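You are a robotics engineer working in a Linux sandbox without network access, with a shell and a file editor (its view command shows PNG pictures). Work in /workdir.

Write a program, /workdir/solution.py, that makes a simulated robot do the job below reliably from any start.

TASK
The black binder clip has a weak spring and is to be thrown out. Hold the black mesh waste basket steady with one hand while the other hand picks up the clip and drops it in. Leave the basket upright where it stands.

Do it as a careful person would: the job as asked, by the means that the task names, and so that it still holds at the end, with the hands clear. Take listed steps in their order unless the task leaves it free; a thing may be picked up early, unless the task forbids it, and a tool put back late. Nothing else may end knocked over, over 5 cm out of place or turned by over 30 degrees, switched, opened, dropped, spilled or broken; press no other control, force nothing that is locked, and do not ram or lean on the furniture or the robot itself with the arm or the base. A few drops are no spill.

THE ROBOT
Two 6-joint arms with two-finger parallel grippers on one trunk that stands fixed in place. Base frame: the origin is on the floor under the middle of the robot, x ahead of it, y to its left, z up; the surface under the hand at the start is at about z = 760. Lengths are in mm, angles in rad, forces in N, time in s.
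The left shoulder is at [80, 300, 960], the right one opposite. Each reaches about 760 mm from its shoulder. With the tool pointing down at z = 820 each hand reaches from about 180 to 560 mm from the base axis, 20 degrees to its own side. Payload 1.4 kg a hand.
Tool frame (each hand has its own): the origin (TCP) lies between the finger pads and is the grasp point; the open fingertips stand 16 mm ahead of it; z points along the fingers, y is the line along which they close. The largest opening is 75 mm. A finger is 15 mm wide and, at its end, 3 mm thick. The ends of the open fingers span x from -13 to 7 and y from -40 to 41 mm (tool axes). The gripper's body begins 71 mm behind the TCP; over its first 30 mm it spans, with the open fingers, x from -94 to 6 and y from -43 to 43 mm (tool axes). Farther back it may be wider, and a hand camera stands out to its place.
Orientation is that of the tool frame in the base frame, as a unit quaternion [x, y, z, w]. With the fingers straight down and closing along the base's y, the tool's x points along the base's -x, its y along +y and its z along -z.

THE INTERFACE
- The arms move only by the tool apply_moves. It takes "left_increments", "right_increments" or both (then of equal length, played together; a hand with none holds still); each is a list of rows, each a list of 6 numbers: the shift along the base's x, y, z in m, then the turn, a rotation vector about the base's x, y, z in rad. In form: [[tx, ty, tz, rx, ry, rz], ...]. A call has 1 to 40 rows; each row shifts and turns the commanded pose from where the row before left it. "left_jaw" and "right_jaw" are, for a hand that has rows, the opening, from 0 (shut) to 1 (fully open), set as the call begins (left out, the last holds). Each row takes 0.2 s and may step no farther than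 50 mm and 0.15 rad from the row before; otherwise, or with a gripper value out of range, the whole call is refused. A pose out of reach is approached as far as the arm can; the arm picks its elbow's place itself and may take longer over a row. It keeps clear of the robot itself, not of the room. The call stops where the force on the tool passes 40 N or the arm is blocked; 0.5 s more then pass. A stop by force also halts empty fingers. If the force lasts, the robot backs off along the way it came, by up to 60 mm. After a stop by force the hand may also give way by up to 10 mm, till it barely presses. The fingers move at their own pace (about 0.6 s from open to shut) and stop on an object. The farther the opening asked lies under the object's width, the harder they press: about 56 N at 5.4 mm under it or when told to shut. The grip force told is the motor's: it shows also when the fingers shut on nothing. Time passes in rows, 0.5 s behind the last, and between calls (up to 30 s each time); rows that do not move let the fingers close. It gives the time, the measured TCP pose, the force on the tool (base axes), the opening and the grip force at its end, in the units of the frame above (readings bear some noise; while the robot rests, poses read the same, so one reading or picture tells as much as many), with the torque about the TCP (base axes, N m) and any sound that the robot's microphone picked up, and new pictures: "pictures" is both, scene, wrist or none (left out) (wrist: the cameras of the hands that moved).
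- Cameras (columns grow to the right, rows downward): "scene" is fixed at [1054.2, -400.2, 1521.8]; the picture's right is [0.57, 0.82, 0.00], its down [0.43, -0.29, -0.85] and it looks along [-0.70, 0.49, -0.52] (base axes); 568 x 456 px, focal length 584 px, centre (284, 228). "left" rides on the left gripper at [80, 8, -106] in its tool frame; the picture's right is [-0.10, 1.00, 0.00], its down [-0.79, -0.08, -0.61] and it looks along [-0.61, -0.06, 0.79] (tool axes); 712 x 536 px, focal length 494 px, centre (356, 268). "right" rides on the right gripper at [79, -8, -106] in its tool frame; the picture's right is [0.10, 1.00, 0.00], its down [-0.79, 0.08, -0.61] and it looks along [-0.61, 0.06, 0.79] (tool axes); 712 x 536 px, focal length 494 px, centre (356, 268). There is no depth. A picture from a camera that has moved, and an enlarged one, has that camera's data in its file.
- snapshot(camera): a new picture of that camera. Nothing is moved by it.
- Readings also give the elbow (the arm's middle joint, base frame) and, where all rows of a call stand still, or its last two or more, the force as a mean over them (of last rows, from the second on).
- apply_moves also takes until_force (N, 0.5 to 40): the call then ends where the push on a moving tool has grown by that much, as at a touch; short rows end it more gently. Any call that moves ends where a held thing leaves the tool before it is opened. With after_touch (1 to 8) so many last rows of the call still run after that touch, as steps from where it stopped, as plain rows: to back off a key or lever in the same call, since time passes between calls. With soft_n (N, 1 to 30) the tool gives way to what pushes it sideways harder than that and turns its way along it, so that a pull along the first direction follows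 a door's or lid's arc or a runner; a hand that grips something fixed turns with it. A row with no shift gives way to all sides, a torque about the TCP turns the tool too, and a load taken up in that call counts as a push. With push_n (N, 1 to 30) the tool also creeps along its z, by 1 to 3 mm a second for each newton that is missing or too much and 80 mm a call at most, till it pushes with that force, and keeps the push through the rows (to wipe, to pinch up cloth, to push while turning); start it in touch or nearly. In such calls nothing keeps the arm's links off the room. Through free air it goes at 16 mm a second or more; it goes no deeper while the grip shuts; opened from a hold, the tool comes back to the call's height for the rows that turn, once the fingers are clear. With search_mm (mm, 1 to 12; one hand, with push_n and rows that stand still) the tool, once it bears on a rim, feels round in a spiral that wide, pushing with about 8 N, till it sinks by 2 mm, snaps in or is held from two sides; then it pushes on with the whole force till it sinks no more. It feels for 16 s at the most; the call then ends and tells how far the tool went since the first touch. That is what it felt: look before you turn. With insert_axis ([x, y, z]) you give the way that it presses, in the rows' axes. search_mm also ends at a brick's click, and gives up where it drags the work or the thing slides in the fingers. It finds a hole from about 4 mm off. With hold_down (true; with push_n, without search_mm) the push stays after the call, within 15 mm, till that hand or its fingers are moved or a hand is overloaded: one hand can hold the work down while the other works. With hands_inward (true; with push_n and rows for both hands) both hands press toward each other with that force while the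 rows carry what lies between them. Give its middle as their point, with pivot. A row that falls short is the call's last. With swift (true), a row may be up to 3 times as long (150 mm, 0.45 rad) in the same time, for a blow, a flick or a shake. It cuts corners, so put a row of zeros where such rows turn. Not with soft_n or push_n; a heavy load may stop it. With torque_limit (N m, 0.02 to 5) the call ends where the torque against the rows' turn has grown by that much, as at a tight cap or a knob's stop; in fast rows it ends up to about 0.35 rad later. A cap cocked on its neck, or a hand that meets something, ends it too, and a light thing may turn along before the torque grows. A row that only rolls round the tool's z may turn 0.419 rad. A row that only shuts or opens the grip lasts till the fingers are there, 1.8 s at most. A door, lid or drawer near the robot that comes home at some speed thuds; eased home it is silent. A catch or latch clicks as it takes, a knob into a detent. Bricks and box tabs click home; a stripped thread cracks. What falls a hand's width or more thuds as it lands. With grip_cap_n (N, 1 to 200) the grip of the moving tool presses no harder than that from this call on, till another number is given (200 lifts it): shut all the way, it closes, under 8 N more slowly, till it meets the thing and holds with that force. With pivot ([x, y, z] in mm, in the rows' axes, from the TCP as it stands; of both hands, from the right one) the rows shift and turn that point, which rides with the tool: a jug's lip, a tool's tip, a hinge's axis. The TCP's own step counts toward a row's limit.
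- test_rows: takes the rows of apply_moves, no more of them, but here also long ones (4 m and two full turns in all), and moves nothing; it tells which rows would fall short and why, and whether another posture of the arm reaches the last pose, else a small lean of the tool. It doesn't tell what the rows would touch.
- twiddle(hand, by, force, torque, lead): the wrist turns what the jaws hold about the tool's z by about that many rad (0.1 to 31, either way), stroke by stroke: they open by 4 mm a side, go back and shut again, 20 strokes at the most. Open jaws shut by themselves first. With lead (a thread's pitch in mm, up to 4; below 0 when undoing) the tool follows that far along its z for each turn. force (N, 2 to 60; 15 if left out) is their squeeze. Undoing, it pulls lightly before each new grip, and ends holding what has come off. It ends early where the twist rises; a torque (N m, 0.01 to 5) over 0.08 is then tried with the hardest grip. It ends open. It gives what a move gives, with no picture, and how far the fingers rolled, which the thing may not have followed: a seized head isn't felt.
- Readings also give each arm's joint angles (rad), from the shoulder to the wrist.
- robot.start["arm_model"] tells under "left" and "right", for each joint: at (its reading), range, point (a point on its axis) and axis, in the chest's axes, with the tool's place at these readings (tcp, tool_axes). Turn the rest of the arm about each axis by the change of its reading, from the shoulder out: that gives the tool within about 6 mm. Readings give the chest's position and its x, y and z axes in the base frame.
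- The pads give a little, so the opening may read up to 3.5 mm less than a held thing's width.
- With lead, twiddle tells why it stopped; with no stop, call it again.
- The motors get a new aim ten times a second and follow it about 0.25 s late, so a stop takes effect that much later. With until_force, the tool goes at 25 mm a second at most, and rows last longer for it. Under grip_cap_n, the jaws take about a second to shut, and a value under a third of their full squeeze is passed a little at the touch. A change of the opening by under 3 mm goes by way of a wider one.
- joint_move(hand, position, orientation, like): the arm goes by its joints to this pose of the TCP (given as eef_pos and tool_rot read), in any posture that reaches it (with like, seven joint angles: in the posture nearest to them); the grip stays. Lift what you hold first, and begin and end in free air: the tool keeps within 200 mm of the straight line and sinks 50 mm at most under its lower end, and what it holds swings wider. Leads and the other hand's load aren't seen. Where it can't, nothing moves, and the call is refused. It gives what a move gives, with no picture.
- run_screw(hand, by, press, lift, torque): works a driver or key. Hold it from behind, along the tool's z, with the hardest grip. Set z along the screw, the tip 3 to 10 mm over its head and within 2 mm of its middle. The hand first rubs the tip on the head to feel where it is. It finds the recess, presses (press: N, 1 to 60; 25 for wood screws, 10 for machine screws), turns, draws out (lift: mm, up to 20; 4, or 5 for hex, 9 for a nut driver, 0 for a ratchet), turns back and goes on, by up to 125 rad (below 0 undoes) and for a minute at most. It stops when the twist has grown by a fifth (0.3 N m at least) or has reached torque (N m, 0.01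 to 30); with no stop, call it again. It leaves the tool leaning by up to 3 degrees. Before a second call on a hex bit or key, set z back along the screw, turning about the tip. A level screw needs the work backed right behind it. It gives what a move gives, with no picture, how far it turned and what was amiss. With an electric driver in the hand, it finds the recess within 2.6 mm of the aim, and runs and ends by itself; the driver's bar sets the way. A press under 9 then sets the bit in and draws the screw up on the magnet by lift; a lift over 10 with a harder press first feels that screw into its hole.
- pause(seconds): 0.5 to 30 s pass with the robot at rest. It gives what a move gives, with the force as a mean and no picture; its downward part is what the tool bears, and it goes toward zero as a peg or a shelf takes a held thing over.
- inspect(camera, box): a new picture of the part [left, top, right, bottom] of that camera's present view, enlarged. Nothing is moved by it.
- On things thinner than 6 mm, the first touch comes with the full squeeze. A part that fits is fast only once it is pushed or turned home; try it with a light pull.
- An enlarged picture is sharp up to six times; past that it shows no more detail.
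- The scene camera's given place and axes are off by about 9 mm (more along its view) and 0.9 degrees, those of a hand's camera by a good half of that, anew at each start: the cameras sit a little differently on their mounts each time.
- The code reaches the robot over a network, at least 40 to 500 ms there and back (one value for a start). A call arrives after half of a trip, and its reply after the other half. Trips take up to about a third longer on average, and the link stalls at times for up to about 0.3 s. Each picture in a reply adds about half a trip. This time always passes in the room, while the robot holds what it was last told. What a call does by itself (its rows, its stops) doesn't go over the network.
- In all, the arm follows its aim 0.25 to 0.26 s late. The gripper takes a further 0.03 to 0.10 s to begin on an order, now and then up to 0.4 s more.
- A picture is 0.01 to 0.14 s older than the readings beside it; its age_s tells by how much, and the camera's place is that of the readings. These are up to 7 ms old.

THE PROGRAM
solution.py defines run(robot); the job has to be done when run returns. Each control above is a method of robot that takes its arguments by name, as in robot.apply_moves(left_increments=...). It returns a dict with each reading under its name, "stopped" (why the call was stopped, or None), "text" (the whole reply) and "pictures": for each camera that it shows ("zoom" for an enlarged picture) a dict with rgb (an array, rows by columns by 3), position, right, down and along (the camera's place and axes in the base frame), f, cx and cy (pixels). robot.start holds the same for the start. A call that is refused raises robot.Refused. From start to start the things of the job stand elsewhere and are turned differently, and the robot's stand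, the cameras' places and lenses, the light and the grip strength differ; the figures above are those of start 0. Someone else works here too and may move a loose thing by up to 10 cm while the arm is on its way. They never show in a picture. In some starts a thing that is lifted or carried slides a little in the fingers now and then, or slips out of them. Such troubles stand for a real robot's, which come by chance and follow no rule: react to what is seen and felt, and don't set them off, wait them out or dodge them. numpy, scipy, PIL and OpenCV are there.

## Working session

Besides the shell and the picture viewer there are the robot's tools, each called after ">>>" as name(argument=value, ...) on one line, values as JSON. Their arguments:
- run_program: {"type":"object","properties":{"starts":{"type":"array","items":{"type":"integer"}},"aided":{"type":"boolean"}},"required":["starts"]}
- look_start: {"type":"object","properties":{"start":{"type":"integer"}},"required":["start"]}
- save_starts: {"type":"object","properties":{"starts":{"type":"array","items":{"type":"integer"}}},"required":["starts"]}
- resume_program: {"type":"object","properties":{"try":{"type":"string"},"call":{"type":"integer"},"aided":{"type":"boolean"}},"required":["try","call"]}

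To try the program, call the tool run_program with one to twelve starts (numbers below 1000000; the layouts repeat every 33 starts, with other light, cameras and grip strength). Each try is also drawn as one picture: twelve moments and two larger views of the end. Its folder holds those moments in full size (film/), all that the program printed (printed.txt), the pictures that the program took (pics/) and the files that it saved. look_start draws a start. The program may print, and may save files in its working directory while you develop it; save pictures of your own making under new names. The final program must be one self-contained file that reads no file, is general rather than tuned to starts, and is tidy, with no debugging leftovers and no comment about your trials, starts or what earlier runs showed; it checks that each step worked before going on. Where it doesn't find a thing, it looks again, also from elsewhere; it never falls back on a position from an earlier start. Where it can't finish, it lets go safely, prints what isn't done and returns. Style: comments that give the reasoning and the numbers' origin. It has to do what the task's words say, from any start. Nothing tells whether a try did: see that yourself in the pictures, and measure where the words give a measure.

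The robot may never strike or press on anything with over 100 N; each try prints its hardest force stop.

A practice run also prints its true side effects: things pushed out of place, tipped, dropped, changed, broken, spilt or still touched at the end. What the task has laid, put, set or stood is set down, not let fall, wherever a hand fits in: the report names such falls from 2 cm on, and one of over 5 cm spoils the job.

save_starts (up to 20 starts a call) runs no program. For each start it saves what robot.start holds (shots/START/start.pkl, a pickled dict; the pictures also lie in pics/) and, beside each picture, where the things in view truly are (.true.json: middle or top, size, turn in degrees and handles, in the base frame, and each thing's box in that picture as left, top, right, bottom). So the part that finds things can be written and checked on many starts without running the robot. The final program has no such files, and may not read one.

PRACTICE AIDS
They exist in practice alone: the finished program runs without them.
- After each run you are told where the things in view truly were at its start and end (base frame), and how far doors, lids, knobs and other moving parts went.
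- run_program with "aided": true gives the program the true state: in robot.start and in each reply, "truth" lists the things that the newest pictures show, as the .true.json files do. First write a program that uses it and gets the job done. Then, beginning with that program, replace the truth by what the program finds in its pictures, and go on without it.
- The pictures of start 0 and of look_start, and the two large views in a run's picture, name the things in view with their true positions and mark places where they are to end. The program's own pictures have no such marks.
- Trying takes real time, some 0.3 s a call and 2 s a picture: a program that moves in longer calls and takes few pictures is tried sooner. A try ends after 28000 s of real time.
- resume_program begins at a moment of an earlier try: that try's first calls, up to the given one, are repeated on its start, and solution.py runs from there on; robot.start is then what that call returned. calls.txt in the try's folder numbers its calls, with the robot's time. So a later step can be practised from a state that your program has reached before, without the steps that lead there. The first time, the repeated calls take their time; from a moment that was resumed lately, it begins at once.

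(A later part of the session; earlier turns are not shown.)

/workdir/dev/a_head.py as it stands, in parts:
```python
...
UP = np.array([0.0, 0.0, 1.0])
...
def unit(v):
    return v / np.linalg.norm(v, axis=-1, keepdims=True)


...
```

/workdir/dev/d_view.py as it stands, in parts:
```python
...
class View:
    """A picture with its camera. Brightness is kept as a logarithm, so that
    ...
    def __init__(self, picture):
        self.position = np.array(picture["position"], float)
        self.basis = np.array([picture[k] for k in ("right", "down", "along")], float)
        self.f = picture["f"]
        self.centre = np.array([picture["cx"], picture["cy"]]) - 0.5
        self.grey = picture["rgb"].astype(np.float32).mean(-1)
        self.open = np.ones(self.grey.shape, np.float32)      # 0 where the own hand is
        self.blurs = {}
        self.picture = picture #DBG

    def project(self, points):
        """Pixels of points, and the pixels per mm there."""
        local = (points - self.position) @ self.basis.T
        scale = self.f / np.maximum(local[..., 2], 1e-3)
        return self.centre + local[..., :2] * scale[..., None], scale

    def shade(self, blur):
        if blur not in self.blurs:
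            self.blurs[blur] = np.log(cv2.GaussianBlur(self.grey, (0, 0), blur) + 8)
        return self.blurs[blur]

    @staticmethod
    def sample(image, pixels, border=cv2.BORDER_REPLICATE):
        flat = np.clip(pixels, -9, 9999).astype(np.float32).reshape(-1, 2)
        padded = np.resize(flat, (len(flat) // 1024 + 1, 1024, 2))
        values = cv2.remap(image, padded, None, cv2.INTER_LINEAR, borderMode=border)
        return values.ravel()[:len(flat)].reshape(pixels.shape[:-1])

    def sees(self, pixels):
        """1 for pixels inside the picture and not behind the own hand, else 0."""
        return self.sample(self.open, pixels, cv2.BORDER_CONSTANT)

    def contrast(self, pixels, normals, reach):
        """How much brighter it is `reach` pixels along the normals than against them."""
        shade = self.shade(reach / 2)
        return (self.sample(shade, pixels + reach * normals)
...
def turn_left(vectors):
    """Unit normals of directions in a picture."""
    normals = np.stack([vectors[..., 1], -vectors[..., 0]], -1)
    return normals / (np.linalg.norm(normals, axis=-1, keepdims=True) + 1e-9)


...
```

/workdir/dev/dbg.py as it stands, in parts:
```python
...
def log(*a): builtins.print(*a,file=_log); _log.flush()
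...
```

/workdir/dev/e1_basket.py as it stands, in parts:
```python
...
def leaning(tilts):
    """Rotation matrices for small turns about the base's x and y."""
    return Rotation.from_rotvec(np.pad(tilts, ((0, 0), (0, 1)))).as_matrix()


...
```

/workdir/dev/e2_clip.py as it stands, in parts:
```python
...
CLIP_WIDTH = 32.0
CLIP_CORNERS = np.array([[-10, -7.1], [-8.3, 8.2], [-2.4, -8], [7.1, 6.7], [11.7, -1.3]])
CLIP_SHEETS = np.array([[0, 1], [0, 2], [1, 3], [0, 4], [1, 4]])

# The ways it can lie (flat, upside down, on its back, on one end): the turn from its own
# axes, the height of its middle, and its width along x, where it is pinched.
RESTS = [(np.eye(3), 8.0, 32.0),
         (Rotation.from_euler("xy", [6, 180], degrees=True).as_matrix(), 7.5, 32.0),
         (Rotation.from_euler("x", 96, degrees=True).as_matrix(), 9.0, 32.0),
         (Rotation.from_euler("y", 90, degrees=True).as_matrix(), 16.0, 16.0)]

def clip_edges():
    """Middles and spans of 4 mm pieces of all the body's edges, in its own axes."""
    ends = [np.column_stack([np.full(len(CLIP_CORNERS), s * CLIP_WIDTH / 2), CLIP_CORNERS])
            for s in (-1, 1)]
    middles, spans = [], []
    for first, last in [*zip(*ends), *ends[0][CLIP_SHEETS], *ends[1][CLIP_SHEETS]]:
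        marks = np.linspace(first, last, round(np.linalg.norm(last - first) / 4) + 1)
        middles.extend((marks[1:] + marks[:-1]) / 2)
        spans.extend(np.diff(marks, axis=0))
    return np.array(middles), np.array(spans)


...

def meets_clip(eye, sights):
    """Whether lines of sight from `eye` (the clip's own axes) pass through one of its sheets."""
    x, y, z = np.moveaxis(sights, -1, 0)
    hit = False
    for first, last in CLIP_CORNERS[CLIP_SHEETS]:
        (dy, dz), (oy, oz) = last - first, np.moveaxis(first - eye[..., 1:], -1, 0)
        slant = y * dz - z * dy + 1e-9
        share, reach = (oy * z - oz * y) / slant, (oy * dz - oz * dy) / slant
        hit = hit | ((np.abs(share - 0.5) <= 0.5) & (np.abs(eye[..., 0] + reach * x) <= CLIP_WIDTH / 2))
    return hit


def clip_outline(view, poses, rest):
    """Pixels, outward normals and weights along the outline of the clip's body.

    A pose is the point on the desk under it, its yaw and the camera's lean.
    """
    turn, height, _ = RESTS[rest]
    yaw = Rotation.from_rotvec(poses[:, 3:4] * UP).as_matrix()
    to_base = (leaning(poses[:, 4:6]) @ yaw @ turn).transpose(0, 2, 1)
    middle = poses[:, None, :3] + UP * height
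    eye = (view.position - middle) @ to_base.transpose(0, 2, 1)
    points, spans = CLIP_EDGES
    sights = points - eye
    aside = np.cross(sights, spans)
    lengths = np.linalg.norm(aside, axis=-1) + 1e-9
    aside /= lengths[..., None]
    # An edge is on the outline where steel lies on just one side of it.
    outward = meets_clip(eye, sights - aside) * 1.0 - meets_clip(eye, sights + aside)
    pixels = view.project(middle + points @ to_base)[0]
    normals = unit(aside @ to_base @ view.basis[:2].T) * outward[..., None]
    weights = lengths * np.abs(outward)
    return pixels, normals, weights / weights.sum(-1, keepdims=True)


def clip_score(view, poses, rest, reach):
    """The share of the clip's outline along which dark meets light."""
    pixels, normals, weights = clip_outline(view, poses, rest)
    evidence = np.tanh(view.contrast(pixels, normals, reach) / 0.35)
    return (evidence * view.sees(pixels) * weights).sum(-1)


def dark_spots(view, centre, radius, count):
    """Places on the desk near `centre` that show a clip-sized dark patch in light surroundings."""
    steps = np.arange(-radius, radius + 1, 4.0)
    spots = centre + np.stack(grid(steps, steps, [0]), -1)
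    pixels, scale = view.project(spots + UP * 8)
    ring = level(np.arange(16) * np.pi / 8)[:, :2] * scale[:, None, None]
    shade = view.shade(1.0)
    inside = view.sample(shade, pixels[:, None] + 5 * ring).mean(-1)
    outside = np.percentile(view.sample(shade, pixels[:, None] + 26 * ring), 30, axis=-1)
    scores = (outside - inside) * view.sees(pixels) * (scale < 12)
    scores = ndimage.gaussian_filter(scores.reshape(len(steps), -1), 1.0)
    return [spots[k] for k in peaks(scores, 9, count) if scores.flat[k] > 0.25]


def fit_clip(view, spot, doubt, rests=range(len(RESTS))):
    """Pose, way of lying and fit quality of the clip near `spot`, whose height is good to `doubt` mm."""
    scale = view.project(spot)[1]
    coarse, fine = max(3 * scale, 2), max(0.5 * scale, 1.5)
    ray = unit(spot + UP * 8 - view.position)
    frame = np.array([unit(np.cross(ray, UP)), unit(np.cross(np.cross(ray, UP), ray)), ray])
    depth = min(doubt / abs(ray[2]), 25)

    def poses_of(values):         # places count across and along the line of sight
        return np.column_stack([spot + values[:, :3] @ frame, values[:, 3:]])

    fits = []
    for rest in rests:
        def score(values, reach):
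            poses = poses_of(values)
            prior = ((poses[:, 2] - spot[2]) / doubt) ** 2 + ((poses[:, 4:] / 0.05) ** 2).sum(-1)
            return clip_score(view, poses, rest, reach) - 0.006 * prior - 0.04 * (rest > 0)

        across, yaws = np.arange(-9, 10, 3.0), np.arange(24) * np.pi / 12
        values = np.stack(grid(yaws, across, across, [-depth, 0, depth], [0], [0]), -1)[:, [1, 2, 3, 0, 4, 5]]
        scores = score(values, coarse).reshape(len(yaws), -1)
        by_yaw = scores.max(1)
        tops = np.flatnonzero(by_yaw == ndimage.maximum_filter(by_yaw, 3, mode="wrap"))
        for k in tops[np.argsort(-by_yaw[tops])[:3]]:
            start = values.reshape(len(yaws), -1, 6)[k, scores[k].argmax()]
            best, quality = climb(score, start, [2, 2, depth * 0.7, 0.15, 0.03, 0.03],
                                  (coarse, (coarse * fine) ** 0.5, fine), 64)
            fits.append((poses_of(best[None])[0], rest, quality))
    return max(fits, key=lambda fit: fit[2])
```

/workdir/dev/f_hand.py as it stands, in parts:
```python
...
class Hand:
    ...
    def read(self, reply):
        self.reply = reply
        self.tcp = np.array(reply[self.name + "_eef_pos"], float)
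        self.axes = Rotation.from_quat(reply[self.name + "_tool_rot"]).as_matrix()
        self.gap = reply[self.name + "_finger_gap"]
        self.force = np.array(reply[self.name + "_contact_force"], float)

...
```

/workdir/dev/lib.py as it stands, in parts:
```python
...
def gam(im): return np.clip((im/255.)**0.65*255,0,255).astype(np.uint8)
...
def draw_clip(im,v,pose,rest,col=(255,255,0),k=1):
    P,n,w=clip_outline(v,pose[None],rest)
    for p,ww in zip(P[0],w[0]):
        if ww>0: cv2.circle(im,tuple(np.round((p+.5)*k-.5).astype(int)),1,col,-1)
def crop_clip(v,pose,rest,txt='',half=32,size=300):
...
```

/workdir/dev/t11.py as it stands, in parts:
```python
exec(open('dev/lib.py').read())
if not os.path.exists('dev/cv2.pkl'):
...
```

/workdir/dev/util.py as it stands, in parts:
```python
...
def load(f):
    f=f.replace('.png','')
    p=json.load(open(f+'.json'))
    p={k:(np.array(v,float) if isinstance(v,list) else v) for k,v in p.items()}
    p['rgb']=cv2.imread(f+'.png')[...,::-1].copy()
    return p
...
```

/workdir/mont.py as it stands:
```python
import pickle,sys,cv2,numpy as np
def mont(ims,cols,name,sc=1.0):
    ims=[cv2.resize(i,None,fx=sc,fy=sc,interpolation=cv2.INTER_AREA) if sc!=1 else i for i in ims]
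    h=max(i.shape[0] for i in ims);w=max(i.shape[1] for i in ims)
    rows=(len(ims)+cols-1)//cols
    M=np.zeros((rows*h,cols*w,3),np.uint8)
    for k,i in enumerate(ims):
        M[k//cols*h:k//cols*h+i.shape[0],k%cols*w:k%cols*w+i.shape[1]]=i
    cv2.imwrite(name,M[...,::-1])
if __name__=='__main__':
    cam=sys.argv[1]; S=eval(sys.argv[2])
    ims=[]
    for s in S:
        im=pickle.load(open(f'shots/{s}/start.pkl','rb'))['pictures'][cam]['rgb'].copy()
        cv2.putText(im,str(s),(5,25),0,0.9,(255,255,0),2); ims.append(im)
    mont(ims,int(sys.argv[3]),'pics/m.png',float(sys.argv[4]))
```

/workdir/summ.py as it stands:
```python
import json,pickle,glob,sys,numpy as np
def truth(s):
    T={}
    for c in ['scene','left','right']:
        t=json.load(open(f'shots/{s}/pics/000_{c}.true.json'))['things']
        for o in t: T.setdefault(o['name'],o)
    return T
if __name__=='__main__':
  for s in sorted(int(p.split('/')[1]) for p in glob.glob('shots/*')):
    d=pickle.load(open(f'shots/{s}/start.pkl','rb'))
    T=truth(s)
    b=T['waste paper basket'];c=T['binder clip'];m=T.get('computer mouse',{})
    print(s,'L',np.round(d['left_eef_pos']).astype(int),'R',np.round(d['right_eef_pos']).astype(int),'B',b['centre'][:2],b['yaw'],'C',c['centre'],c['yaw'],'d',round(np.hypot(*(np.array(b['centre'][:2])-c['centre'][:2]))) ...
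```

View /workdir/pics/m.png

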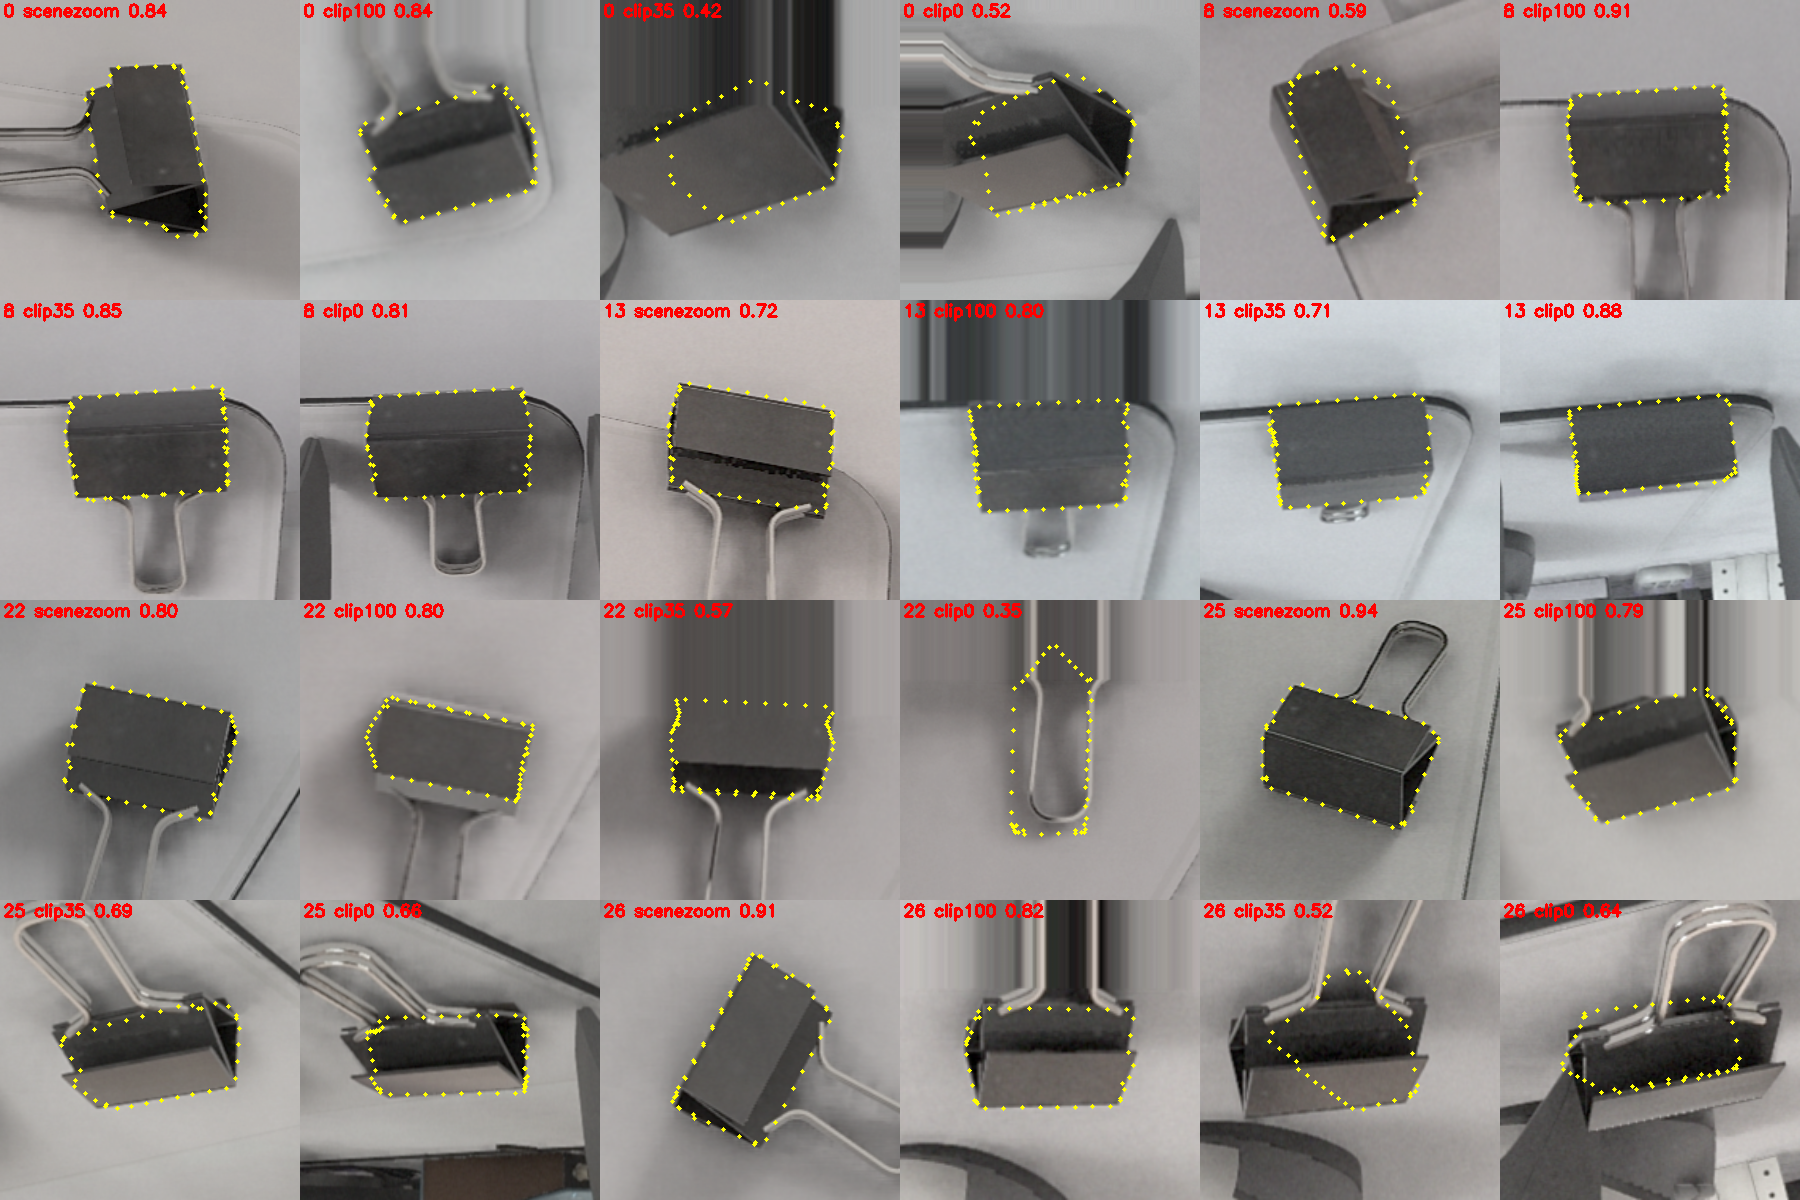

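```bash
cd /workdir && python3 - <<'E'
s=open('dev/d_view.py').read()
s=s.replace("        self.blurs = {}\n","        self.blurs, self.fields = {}, {}\n")
s=s.replace('''    @staticmethod
    def sample(image, pixels, border=cv2.BORDER_REPLICATE):
        flat = np.clip(pixels, -9, 9999).astype(np.float32).reshape(-1, 2)
        padded = np.resize(flat, (len(flat) // 1024 + 1, 1024, 2))
        values = cv2.remap(image, padded, None, cv2.INTER_LINEAR, borderMode=border)
        return values.ravel()[:len(flat)].reshape(pixels.shape[:-1])
''','''    def edges(self, reach):
        """Sharp edges, all of one strength, spread over `reach` pixels.

        Two channels point to the brighter side. Two more hold twice that angle,
        so that the two sides of a wire add up instead of cancelling.
        """
        if reach not in self.fields:
            dx, dy = (cv2.Sobel(self.shade(1.2), cv2.CV_32F, *order) for order in ((1, 0), (0, 1)))
            thin = cv2.Canny(np.int16(1000 * dx), np.int16(1000 * dy), 170, 300, L2gradient=True)
            angle = np.arctan2(dy, dx)
            field = np.dstack([f(n * angle) for n in (1, 2) for f in (np.cos, np.sin)])
            field *= ((thin > 0) * self.open)[..., None]
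            self.fields[reach] = cv2.GaussianBlur(field, (0, 0), reach) * reach * np.sqrt(2 * np.pi)
        return self.fields[reach]

    @staticmethod
    def sample(image, pixels, border=cv2.BORDER_REPLICATE):
        flat = np.clip(pixels, -9, 9999).astype(np.float32).reshape(-1, 2)
        padded = np.resize(flat, (len(flat) // 1024 + 1, 1024, 2))
        values = cv2.remap(image, padded, None, cv2.INTER_LINEAR, borderMode=border)
        channels = image.shape[2:]
        return values.reshape(-1, *channels)[:len(flat)].reshape(pixels.shape[:-1] + channels)
''')
open('dev/d_view.py','w').write(s)

s=open('dev/e2_clip.py').read()
i=s.index('def clip_edges'); j=s.index('def meets_clip')
s=s[:i]+'''def pieces(lines):
    """Middles and spans of pieces, about 4 mm long, of straight lines."""
    marks = [np.linspace(first, last, int(np.linalg.norm(last - first) / 4) + 2) for first, last in lines]
    return np.vstack([(m[1:] + m[:-1]) / 2 for m in marks]), np.vstack([np.diff(m, axis=0) for m in marks])


CLIP_ENDS = [np.insert(CLIP_CORNERS, 0, side * CLIP_WIDTH / 2, axis=1) for side in (-1, 1)]
CLIP_EDGES = pieces([*zip(*CLIP_ENDS), *CLIP_ENDS[0][CLIP_SHEETS], *CLIP_ENDS[1][CLIP_SHEETS]])
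CLIP_WIRES = pieces(zip(CLIP_HANDLE, CLIP_HANDLE[1:]))


'''+s[j:]
s=s.replace("# The ways it can lie","""# The two wire handles lie one on the other: a loop that sticks out of the mouth.
CLIP_HANDLE = np.array([[-5.3, 16, -1.9], [-5.6, 36, -4.7], [-3, 39.7, -5.3],
                        [3, 39.7, -5.3], [5.6, 36, -4.7], [5.3, 16, -1.9]])

# The ways it can lie""")
i=s.index('def clip_outline'); j=s.index('def dark_spots')
s=s[:i]+'''def clip_outline(view, poses, rest):
    """Pixels, normals and visible lengths of the body's outline, then of the wires.

    A pose is the point on the desk under the body, its yaw and the camera's lean.
    """
    turn, height, _ = RESTS[rest]
    yaw = Rotation.from_rotvec(poses[:, 3:4] * UP).as_matrix()
    to_base = (leaning(poses[:, 4:6]) @ yaw @ turn).transpose(0, 2, 1)
    middle = poses[:, None, :3] + UP * height
    eye = (view.position - middle) @ to_base.transpose(0, 2, 1)
    for points, spans in (CLIP_EDGES, CLIP_WIRES):
        sights = points - eye
        aside = np.cross(unit(sights), spans)
        lengths = np.linalg.norm(aside, axis=-1) + 1e-9
        aside /= lengths[..., None]
        left, right = meets_clip(eye, sights - aside), meets_clip(eye, sights + aside)
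        # An edge is on the outline where steel lies on just one side of it.
        lengths *= left ^ right if points is CLIP_EDGES[0] else ~(left | right)
        pixels = view.project(middle + points @ to_base)[0]
        along = view.project(middle + (points + 0.1 * spans) @ to_base)[0] - pixels
        yield pixels, turn_left(along) * np.where(left, -1, 1)[..., None], lengths


def clip_score(view, poses, rest, reach):
    """The share of the clip's outline, light outside and dark inside, and of its wires that shows."""
    (pixels, normals, lengths), (wires, across, wire_lengths) = clip_outline(view, poses, rest)
    field = view.edges(reach)
    body = (view.sample(field, pixels, cv2.BORDER_CONSTANT)[..., :2] * normals).sum(-1)
    x, y = np.moveaxis(across, -1, 0)
    doubled = view.sample(field, wires, cv2.BORDER_CONSTANT)
    wire = doubled[..., 2] * (x * x - y * y) + doubled[..., 3] * 2 * x * y
    evidence = (np.tanh(1.5 * body) * lengths).sum(-1) + 0.4 * (np.tanh(1.5 * wire) * wire_lengths).sum(-1)
    return evidence / (lengths.sum(-1) + 0.4 * wire_lengths.sum(-1))


'''+s[j:]
s=s.replace("coarse, fine = max(3 * scale, 2), max(0.5 * scale, 1.5)","coarse, fine = max(round(2 * scale), 2), max(round(0.5 * scale), 1.5)")
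open('dev/e2_clip.py','w').write(s)

s=open('dev/lib.py').read()
s=s.replace("""    P,n,w=clip_outline(v,pose[None],rest)
    for p,ww in zip(P[0],w[0]):
        if ww>0: cv2.circle(im,tuple(np.round((p-u)*k+size/2-.5).astype(int)),2,(255,255,0),-1)""","""    for P,n,w in clip_outline(v,pose[None],rest):
      for p,nn,ww in zip(P[0],n[0],w[0]):
        a=(p-u)*k+size/2-.5
        if ww>0: cv2.circle(im,tuple(np.round(a).astype(int)),2,(255,255,0),-1); cv2.line(im,tuple(np.round(a).astype(int)),tuple(np.round(a+6*nn).astype(int)),(0,255,0))""")
open('dev/lib.py','w').write(s)
E
python3 dev/t11.py
```

```text
0 scenezoom fit [-4.7 -7.   4.9] yaw -0.4 [-1.2 -3.1] 0 0.77 1.3s
0 clip100 fit [12.7 -9.   3.4] yaw 5.7 [-2.4 -4.9] 0 0.71 0.53 2.5s
0 clip35 fit [ 48.4   7.5 -16.2] yaw 10.3 [-3.8 -1.6] 0 0.28 1.3s
0 clip0 fit [43.  10.6 -8.6] yaw 148.5 [-3.1 -1. ] 0 0.55 1.4s
8 scenezoom fit [-23.6  15.7   0.9] yaw -0.2 [ 1.5 -0.8] 0 0.65 1.2s
8 clip100 fit [-2.  -2.  -0.6] yaw -2.5 [-0.2 -1.7] 0 0.81 0.49 2.6s
8 clip35 fit [-2.9 -2.9 -0.7] yaw -2.9 [-0.9 -0.8] 0 0.80 1.3s
8 clip0 fit [-2.7 -1.3 -1.1] yaw -2.3 [-1.8  0.7] 0 0.79 1.4s
13 scenezoom fit [ 4.1 23.8 -3. ] yaw 0.4 [-2.8 -3.3] 0 0.74 1.2s
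13 clip100 fit [-3.2 -3.1 -7.7] yaw -1.8 [-1.9  2.3] 0 0.74 1.3s
13 clip35 fit [ 0.3  0.4 -8.8] yaw -2.6 [-1.4  3.2] 1 0.60 1.3s
13 clip0 fit [-0.4  6.2 -7.7] yaw 11.3 [-1.7 -0.6] 0 0.73 1.4s
22 scenezoom fit [-17.3   1.    1.2] yaw 0.1 [0.8 0.1] 0 0.77 0.32 0.34 3.7s
22 clip100 fit [-1.1 -6.3  7. ] yaw -1.1 [-1.1 -3.2] 2 0.82 0.57 2.9s
22 clip35 fit [15.3 27.2  5.8] yaw -92.5 [ 0.1 -0.4] 2 0.39 0.41 2.6s
22 clip0 fit [11.2 21.1  0.1] yaw 86.6 [-3.4  1.2] 2 0.49 1.3s
25 scenezoom fit [12.4 22.5 -3.2] yaw -0.1 [ 0.6 -0. ] 0 0.89 0.34 2.4s
25 clip100 fit [ 3.8 -2.  -4.3] yaw 0.7 [-2.4 -0. ] 0 0.63 0.39 0.34 3.4s
25 clip35 fit [ 6.8  2.1 -3.1] yaw 0.0 [-2.2 -0.7] 0 0.74 0.35 0.30 3.5s
25 clip0 fit [32.7  8.1 -5.7] yaw 177.6 [-2.1  0.7] 0 0.68 0.69 0.30 3.7s
26 scenezoom fit [-10.    8.5  -5.9] yaw -0.7 [-3.   1.4] 0 0.80 0.33 2.3s
26 clip100 fit [ 5.7 -6.5  0.3] yaw -0.7 [ 2.4 -0.2] 0 0.64 0.51 2.5s
26 clip35 fit [ 1.8 -3.9  1.8] yaw 1.7 [ 1.6 -1.1] 0 0.73 0.43 2.7s
26 clip0 fit [ 58.5 -61.9 -12.9] yaw 163.7 [ 1.3 -0.2] 0 0.73 0.53 2.5s
```

View /workdir/pics/m.png

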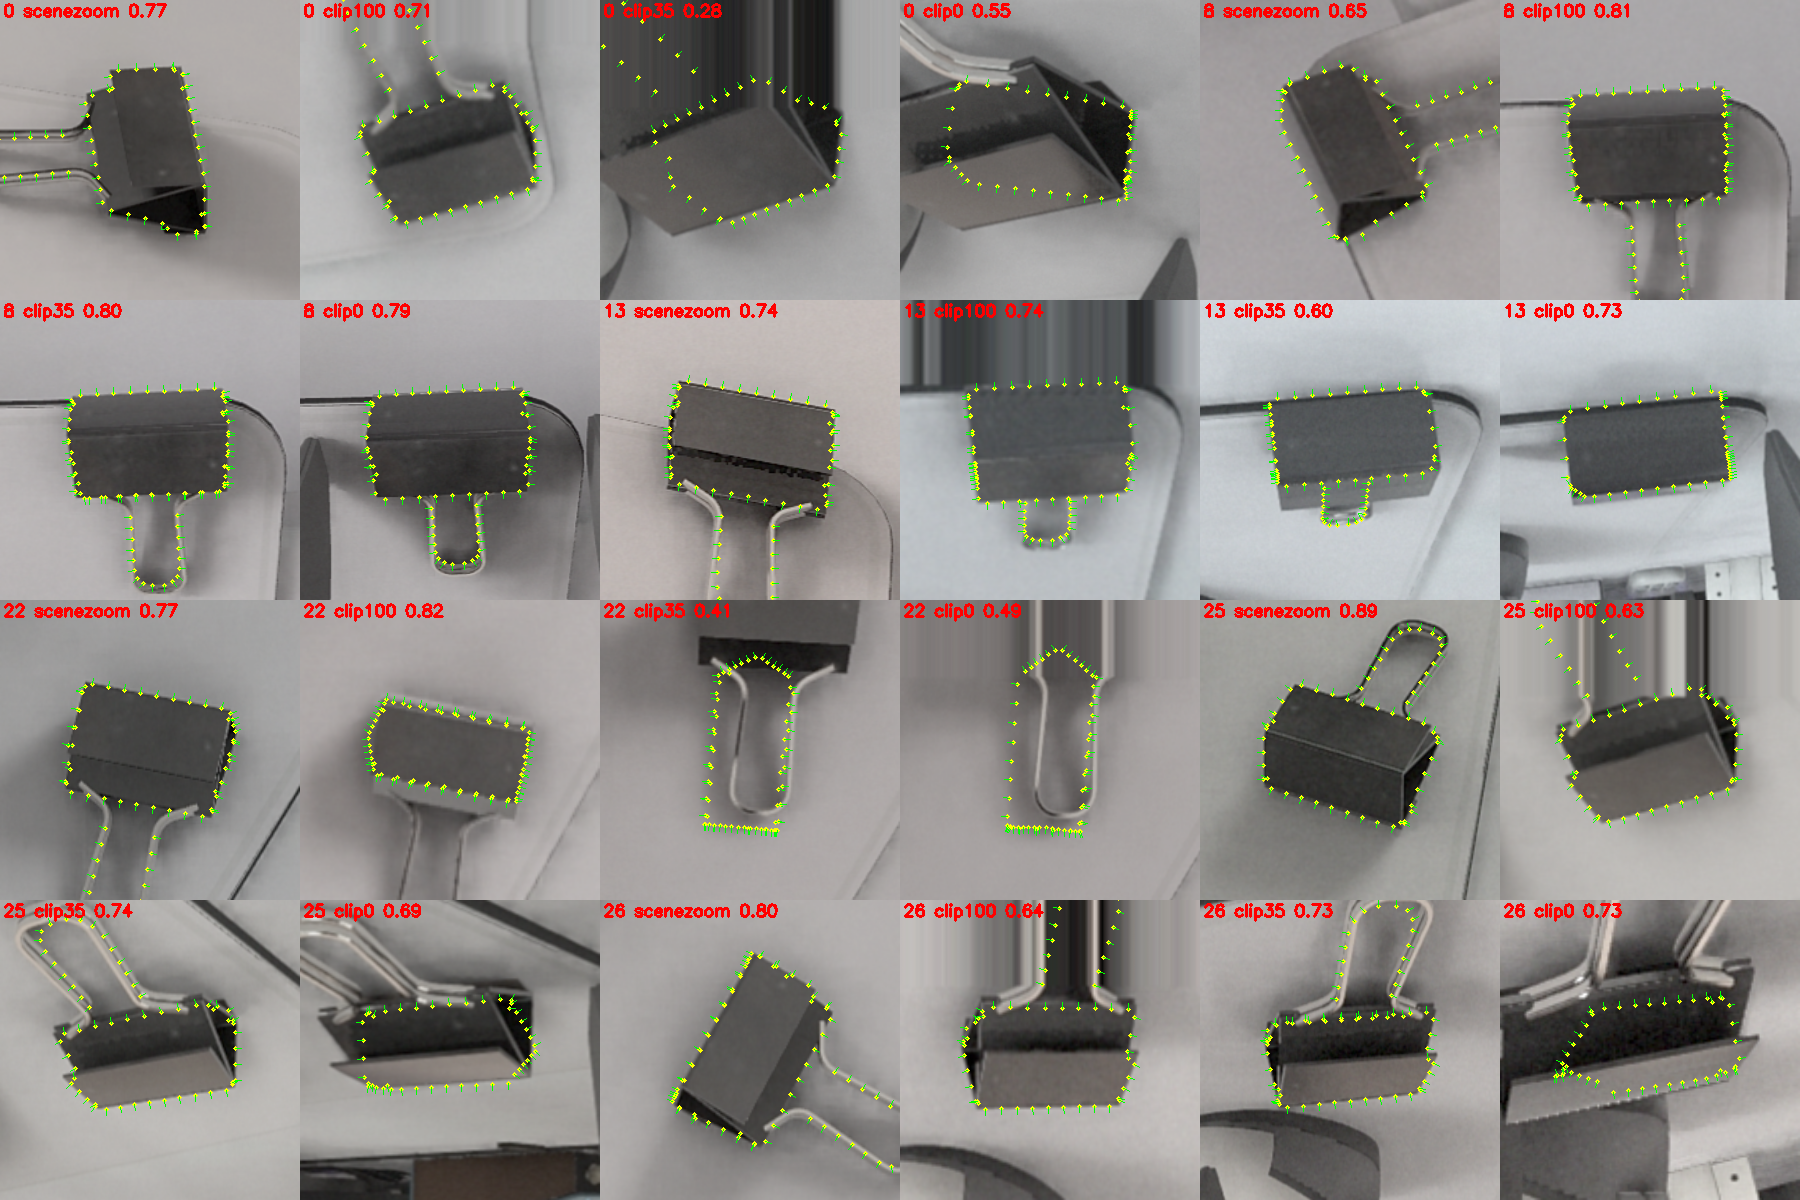

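```bash
cd /workdir && cat > dev/t15.py <<'E'
exec(open('dev/lib.py').read())
ims=[]
for r,t,pic,pos,op,c,y in pickle.load(open('dev/cv2.pkl','rb')):
    if (r,t) not in [('26','clip0'),('25','clip0'),('26','clip35'),('13','clip35'),('22','clip100'),('8','scenezoom')]: continue
    v=View(pic); v.position=pos; v.open=op
    u,s=v.project(c+UP*8); h=int(40*s)
    row=[gam(pic['rgb'])]
    for off,lo,hi in [(8,170,300),(25,150,300),(40,120,250)]:
        sh=np.log(cv2.GaussianBlur(v.grey,(0,0),1.2)+off)
        dx,dy=(cv2.Sobel(sh,cv2.CV_32F,*o) for o in((1,0),(0,1)))
        thin=cv2.Canny(np.int16(1000*dx),np.int16(1000*dy),lo,hi,L2gradient=True); im=gam(pic['rgb']); im[thin>0]=(255,0,0); row.append(im)
    ims.append([cv2.resize(cv2.getRectSubPix(i,(2*h,2*h),tuple(map(float,u))),(300,300)) for i in row]); print(r,t,s)
mont([ims[i][j] for j in range(4) for i in range(len(ims))],len(ims),'pics/m.png')
E
python3 dev/t15.py
```

```text
8 scenezoom 2.5356963887916506
13 clip35 3.362447898005944
22 clip100 1.9803210364316586
25 clip0 3.5780631538976126
26 clip35 3.4728237377465407
26 clip0 3.8668680907090542
```

View /workdir/pics/m.png

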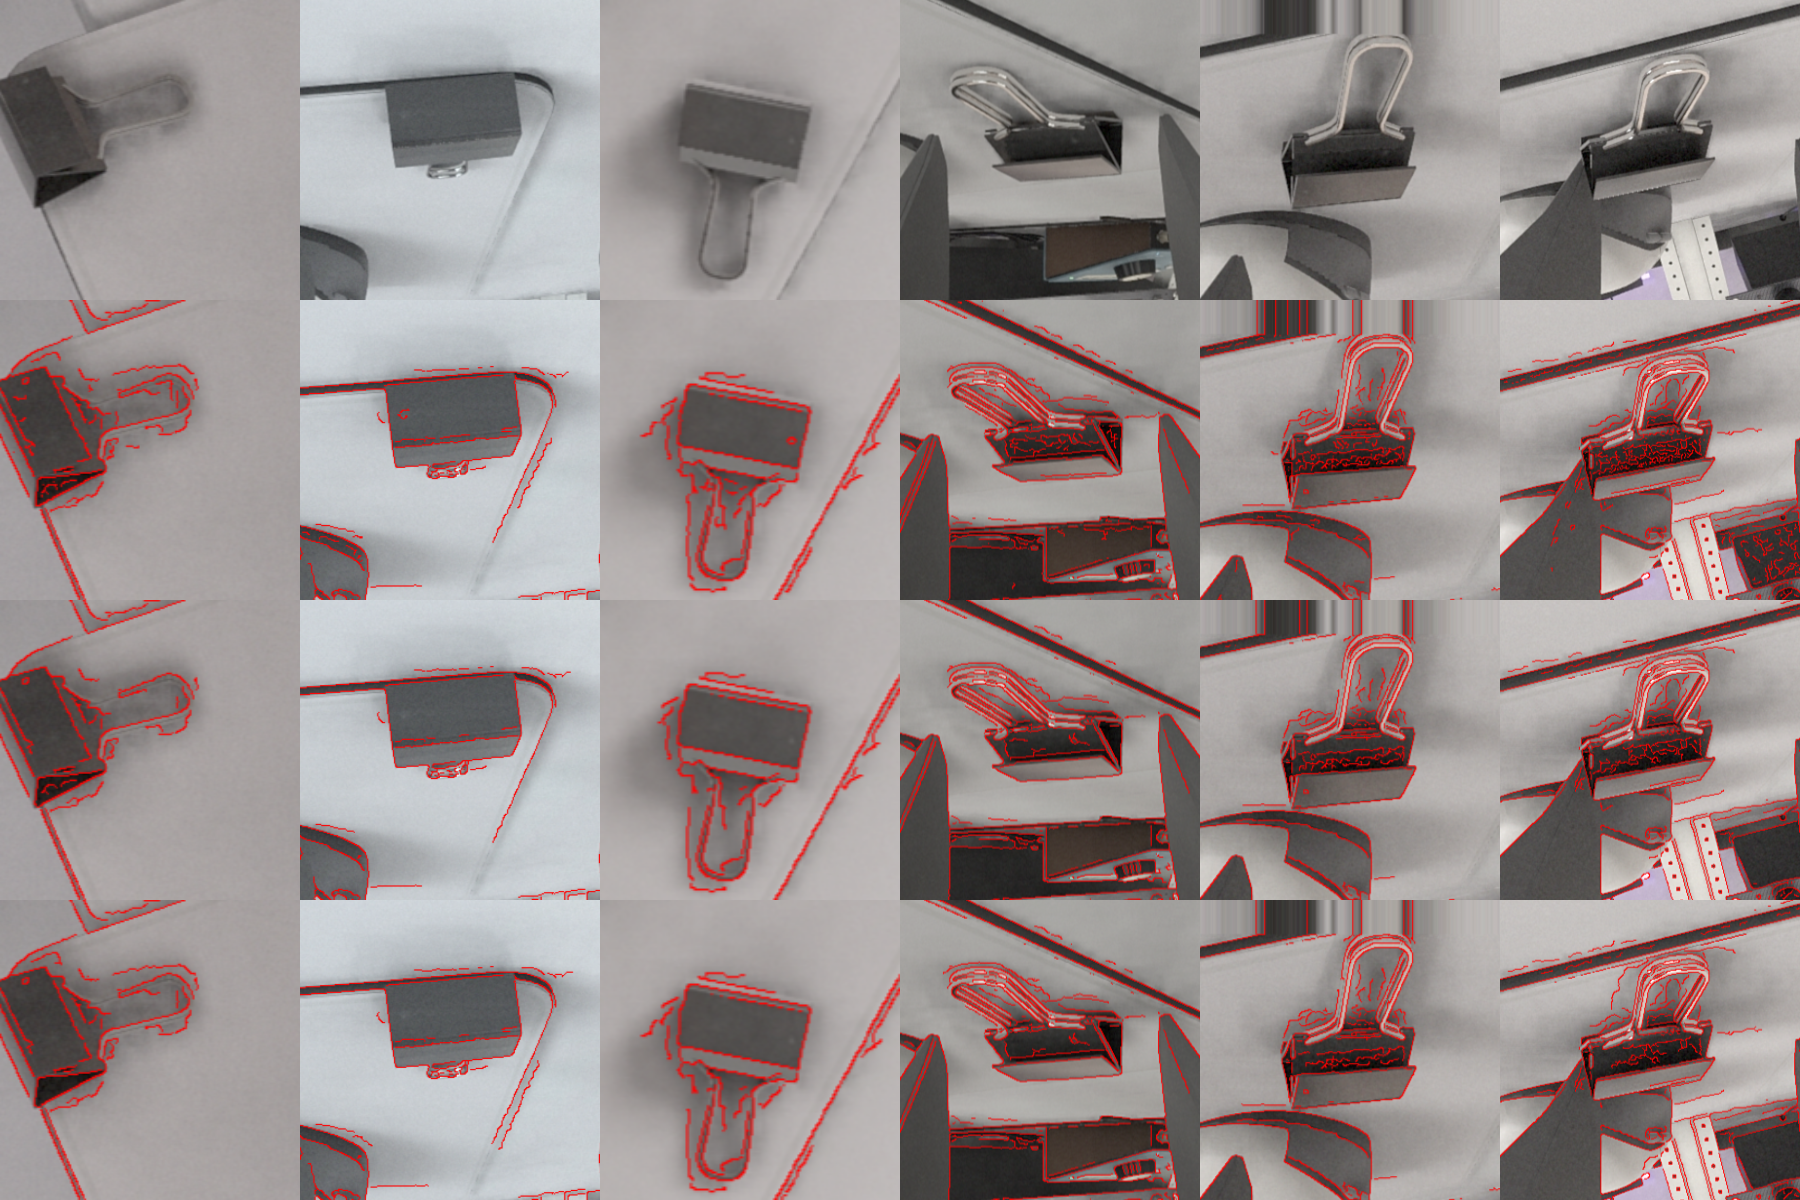

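```bash
cd /workdir && python3 - <<'E'
s=open('dev/d_view.py').read()
i=s.index("            dx, dy = (cv2.Sobel"); j=s.index("            self.fields[reach] =")
s=s[:i]+'''            shade = np.log(cv2.GaussianBlur(self.grey, (0, 0), 1.2) + 40)     # 40 mutes dark grain
            dx, dy = (cv2.Sobel(shade, cv2.CV_32F, *order) for order in ((1, 0), (0, 1)))
            thin = cv2.Canny(np.int16(1000 * dx), np.int16(1000 * dy), 200, 200, L2gradient=True) > 0
            # Shadows' borders stay under a slope of 0.25; the clip's outline passes 0.6.
            strength = np.clip((np.hypot(dx, dy) - 0.25) / 0.35, 0, 1) * thin * self.open
            angle = np.arctan2(dy, dx)
            field = np.dstack([strength * f(n * angle) for n in (1, 2) for f in (np.cos, np.sin)])
'''+s[j:]
s=s.replace('"""Sharp edges, all of one strength, spread','"""Sharp edges, counted alike however strong, spread')
open('dev/d_view.py','w').write(s)
E
python3 dev/t11.py
```

```text
0 scenezoom fit [-7.8 -2.7 -0.6] yaw 0.6 [1.2 0.3] 0 0.75 1.2s
0 clip100 fit [ 11. -10.   5.] yaw 4.5 [-3.7 -3.5] 0 0.68 0.45 2.2s
0 clip35 fit [29.9  3.4 -1.4] yaw 6.8 [-5.8  0.6] 2 0.29 1.2s
0 clip0 fit [34.5 12.2 -5.8] yaw -124.7 [ 0.9 -3.7] 0 0.43 1.2s
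8 scenezoom fit [-23.6  15.7   1. ] yaw -0.1 [ 1.6 -0.5] 0 0.66 1.1s
8 clip100 fit [-1.9 -2.  -0.7] yaw -2.5 [-0.4 -1. ] 0 0.79 0.29 2.2s
8 clip35 fit [-3.4 -2.9  0.2] yaw -2.8 [-1.7 -2.6] 0 0.77 1.1s
8 clip0 fit [-3.1 -1.3 -0.4] yaw -2.3 [-1.6 -4.3] 0 0.75 1.2s
13 scenezoom fit [11.3 13.9 11.6] yaw -1.5 [-2.  -1.1] 0 0.64 1.1s
13 clip100 fit [-8.   1.8 -5.3] yaw 179.4 [-1.3  1.1] 0 0.63 1.1s
13 clip35 fit [-3.   3.9 -4.6] yaw -3.1 [-4.7 -0.4] 0 0.67 1.1s
13 clip0 fit [-1.2  5.1 -7.5] yaw -0.9 [-2.   2.2] 0 0.76 1.1s
22 scenezoom fit [-17.3   1.4   2.5] yaw -0.3 [-0.9  0.6] 0 0.69 0.29 0.31 3.3s
22 clip100 fit [-0.9 -6.5  6.9] yaw -1.1 [1.6 0.6] 2 0.79 0.37 2.2s
22 clip35 fit [ 0.8  1.6 -1.1] yaw -3.0 [-0.4  1.6] 0 0.44 0.29 2.7s
22 clip0 fit [19.2 21.   5.5] yaw -179.0 [0.2 1.6] 0 0.30 1.2s
25 scenezoom fit [12.7 22.9 -2.8] yaw -0.2 [0.5 0.2] 0 0.90 0.34 2.6s
25 clip100 fit [-1.1 -2.2 -1.2] yaw -5.4 [-3.9  2. ] 0 0.64 0.33 0.32 3.5s
25 clip35 fit [ 0.3  0.8 -1.1] yaw 2.0 [-0.4 -1.7] 0 0.79 0.32 0.30 3.6s
25 clip0 fit [ 3.6  1.7 -2.5] yaw 2.8 [-2.3  1. ] 0 0.66 0.68 0.26 4.3s
26 scenezoom fit [-10.    8.6  -5.4] yaw 0.4 [-1.7 -0.2] 0 0.84 0.28 2.8s
26 clip100 fit [ 4.2 -5.7  1.2] yaw 3.1 [ 1.6 -1.9] 0 0.55 0.51 2.6s
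26 clip35 fit [ 3.4 -5.5  0.9] yaw -1.2 [-0.3 -1.5] 0 0.65 0.38 2.4s
26 clip0 fit [ 63.8 -74.6 -21.4] yaw 173.4 [2.6 3.1] 0 0.64 0.33 2.4s
```

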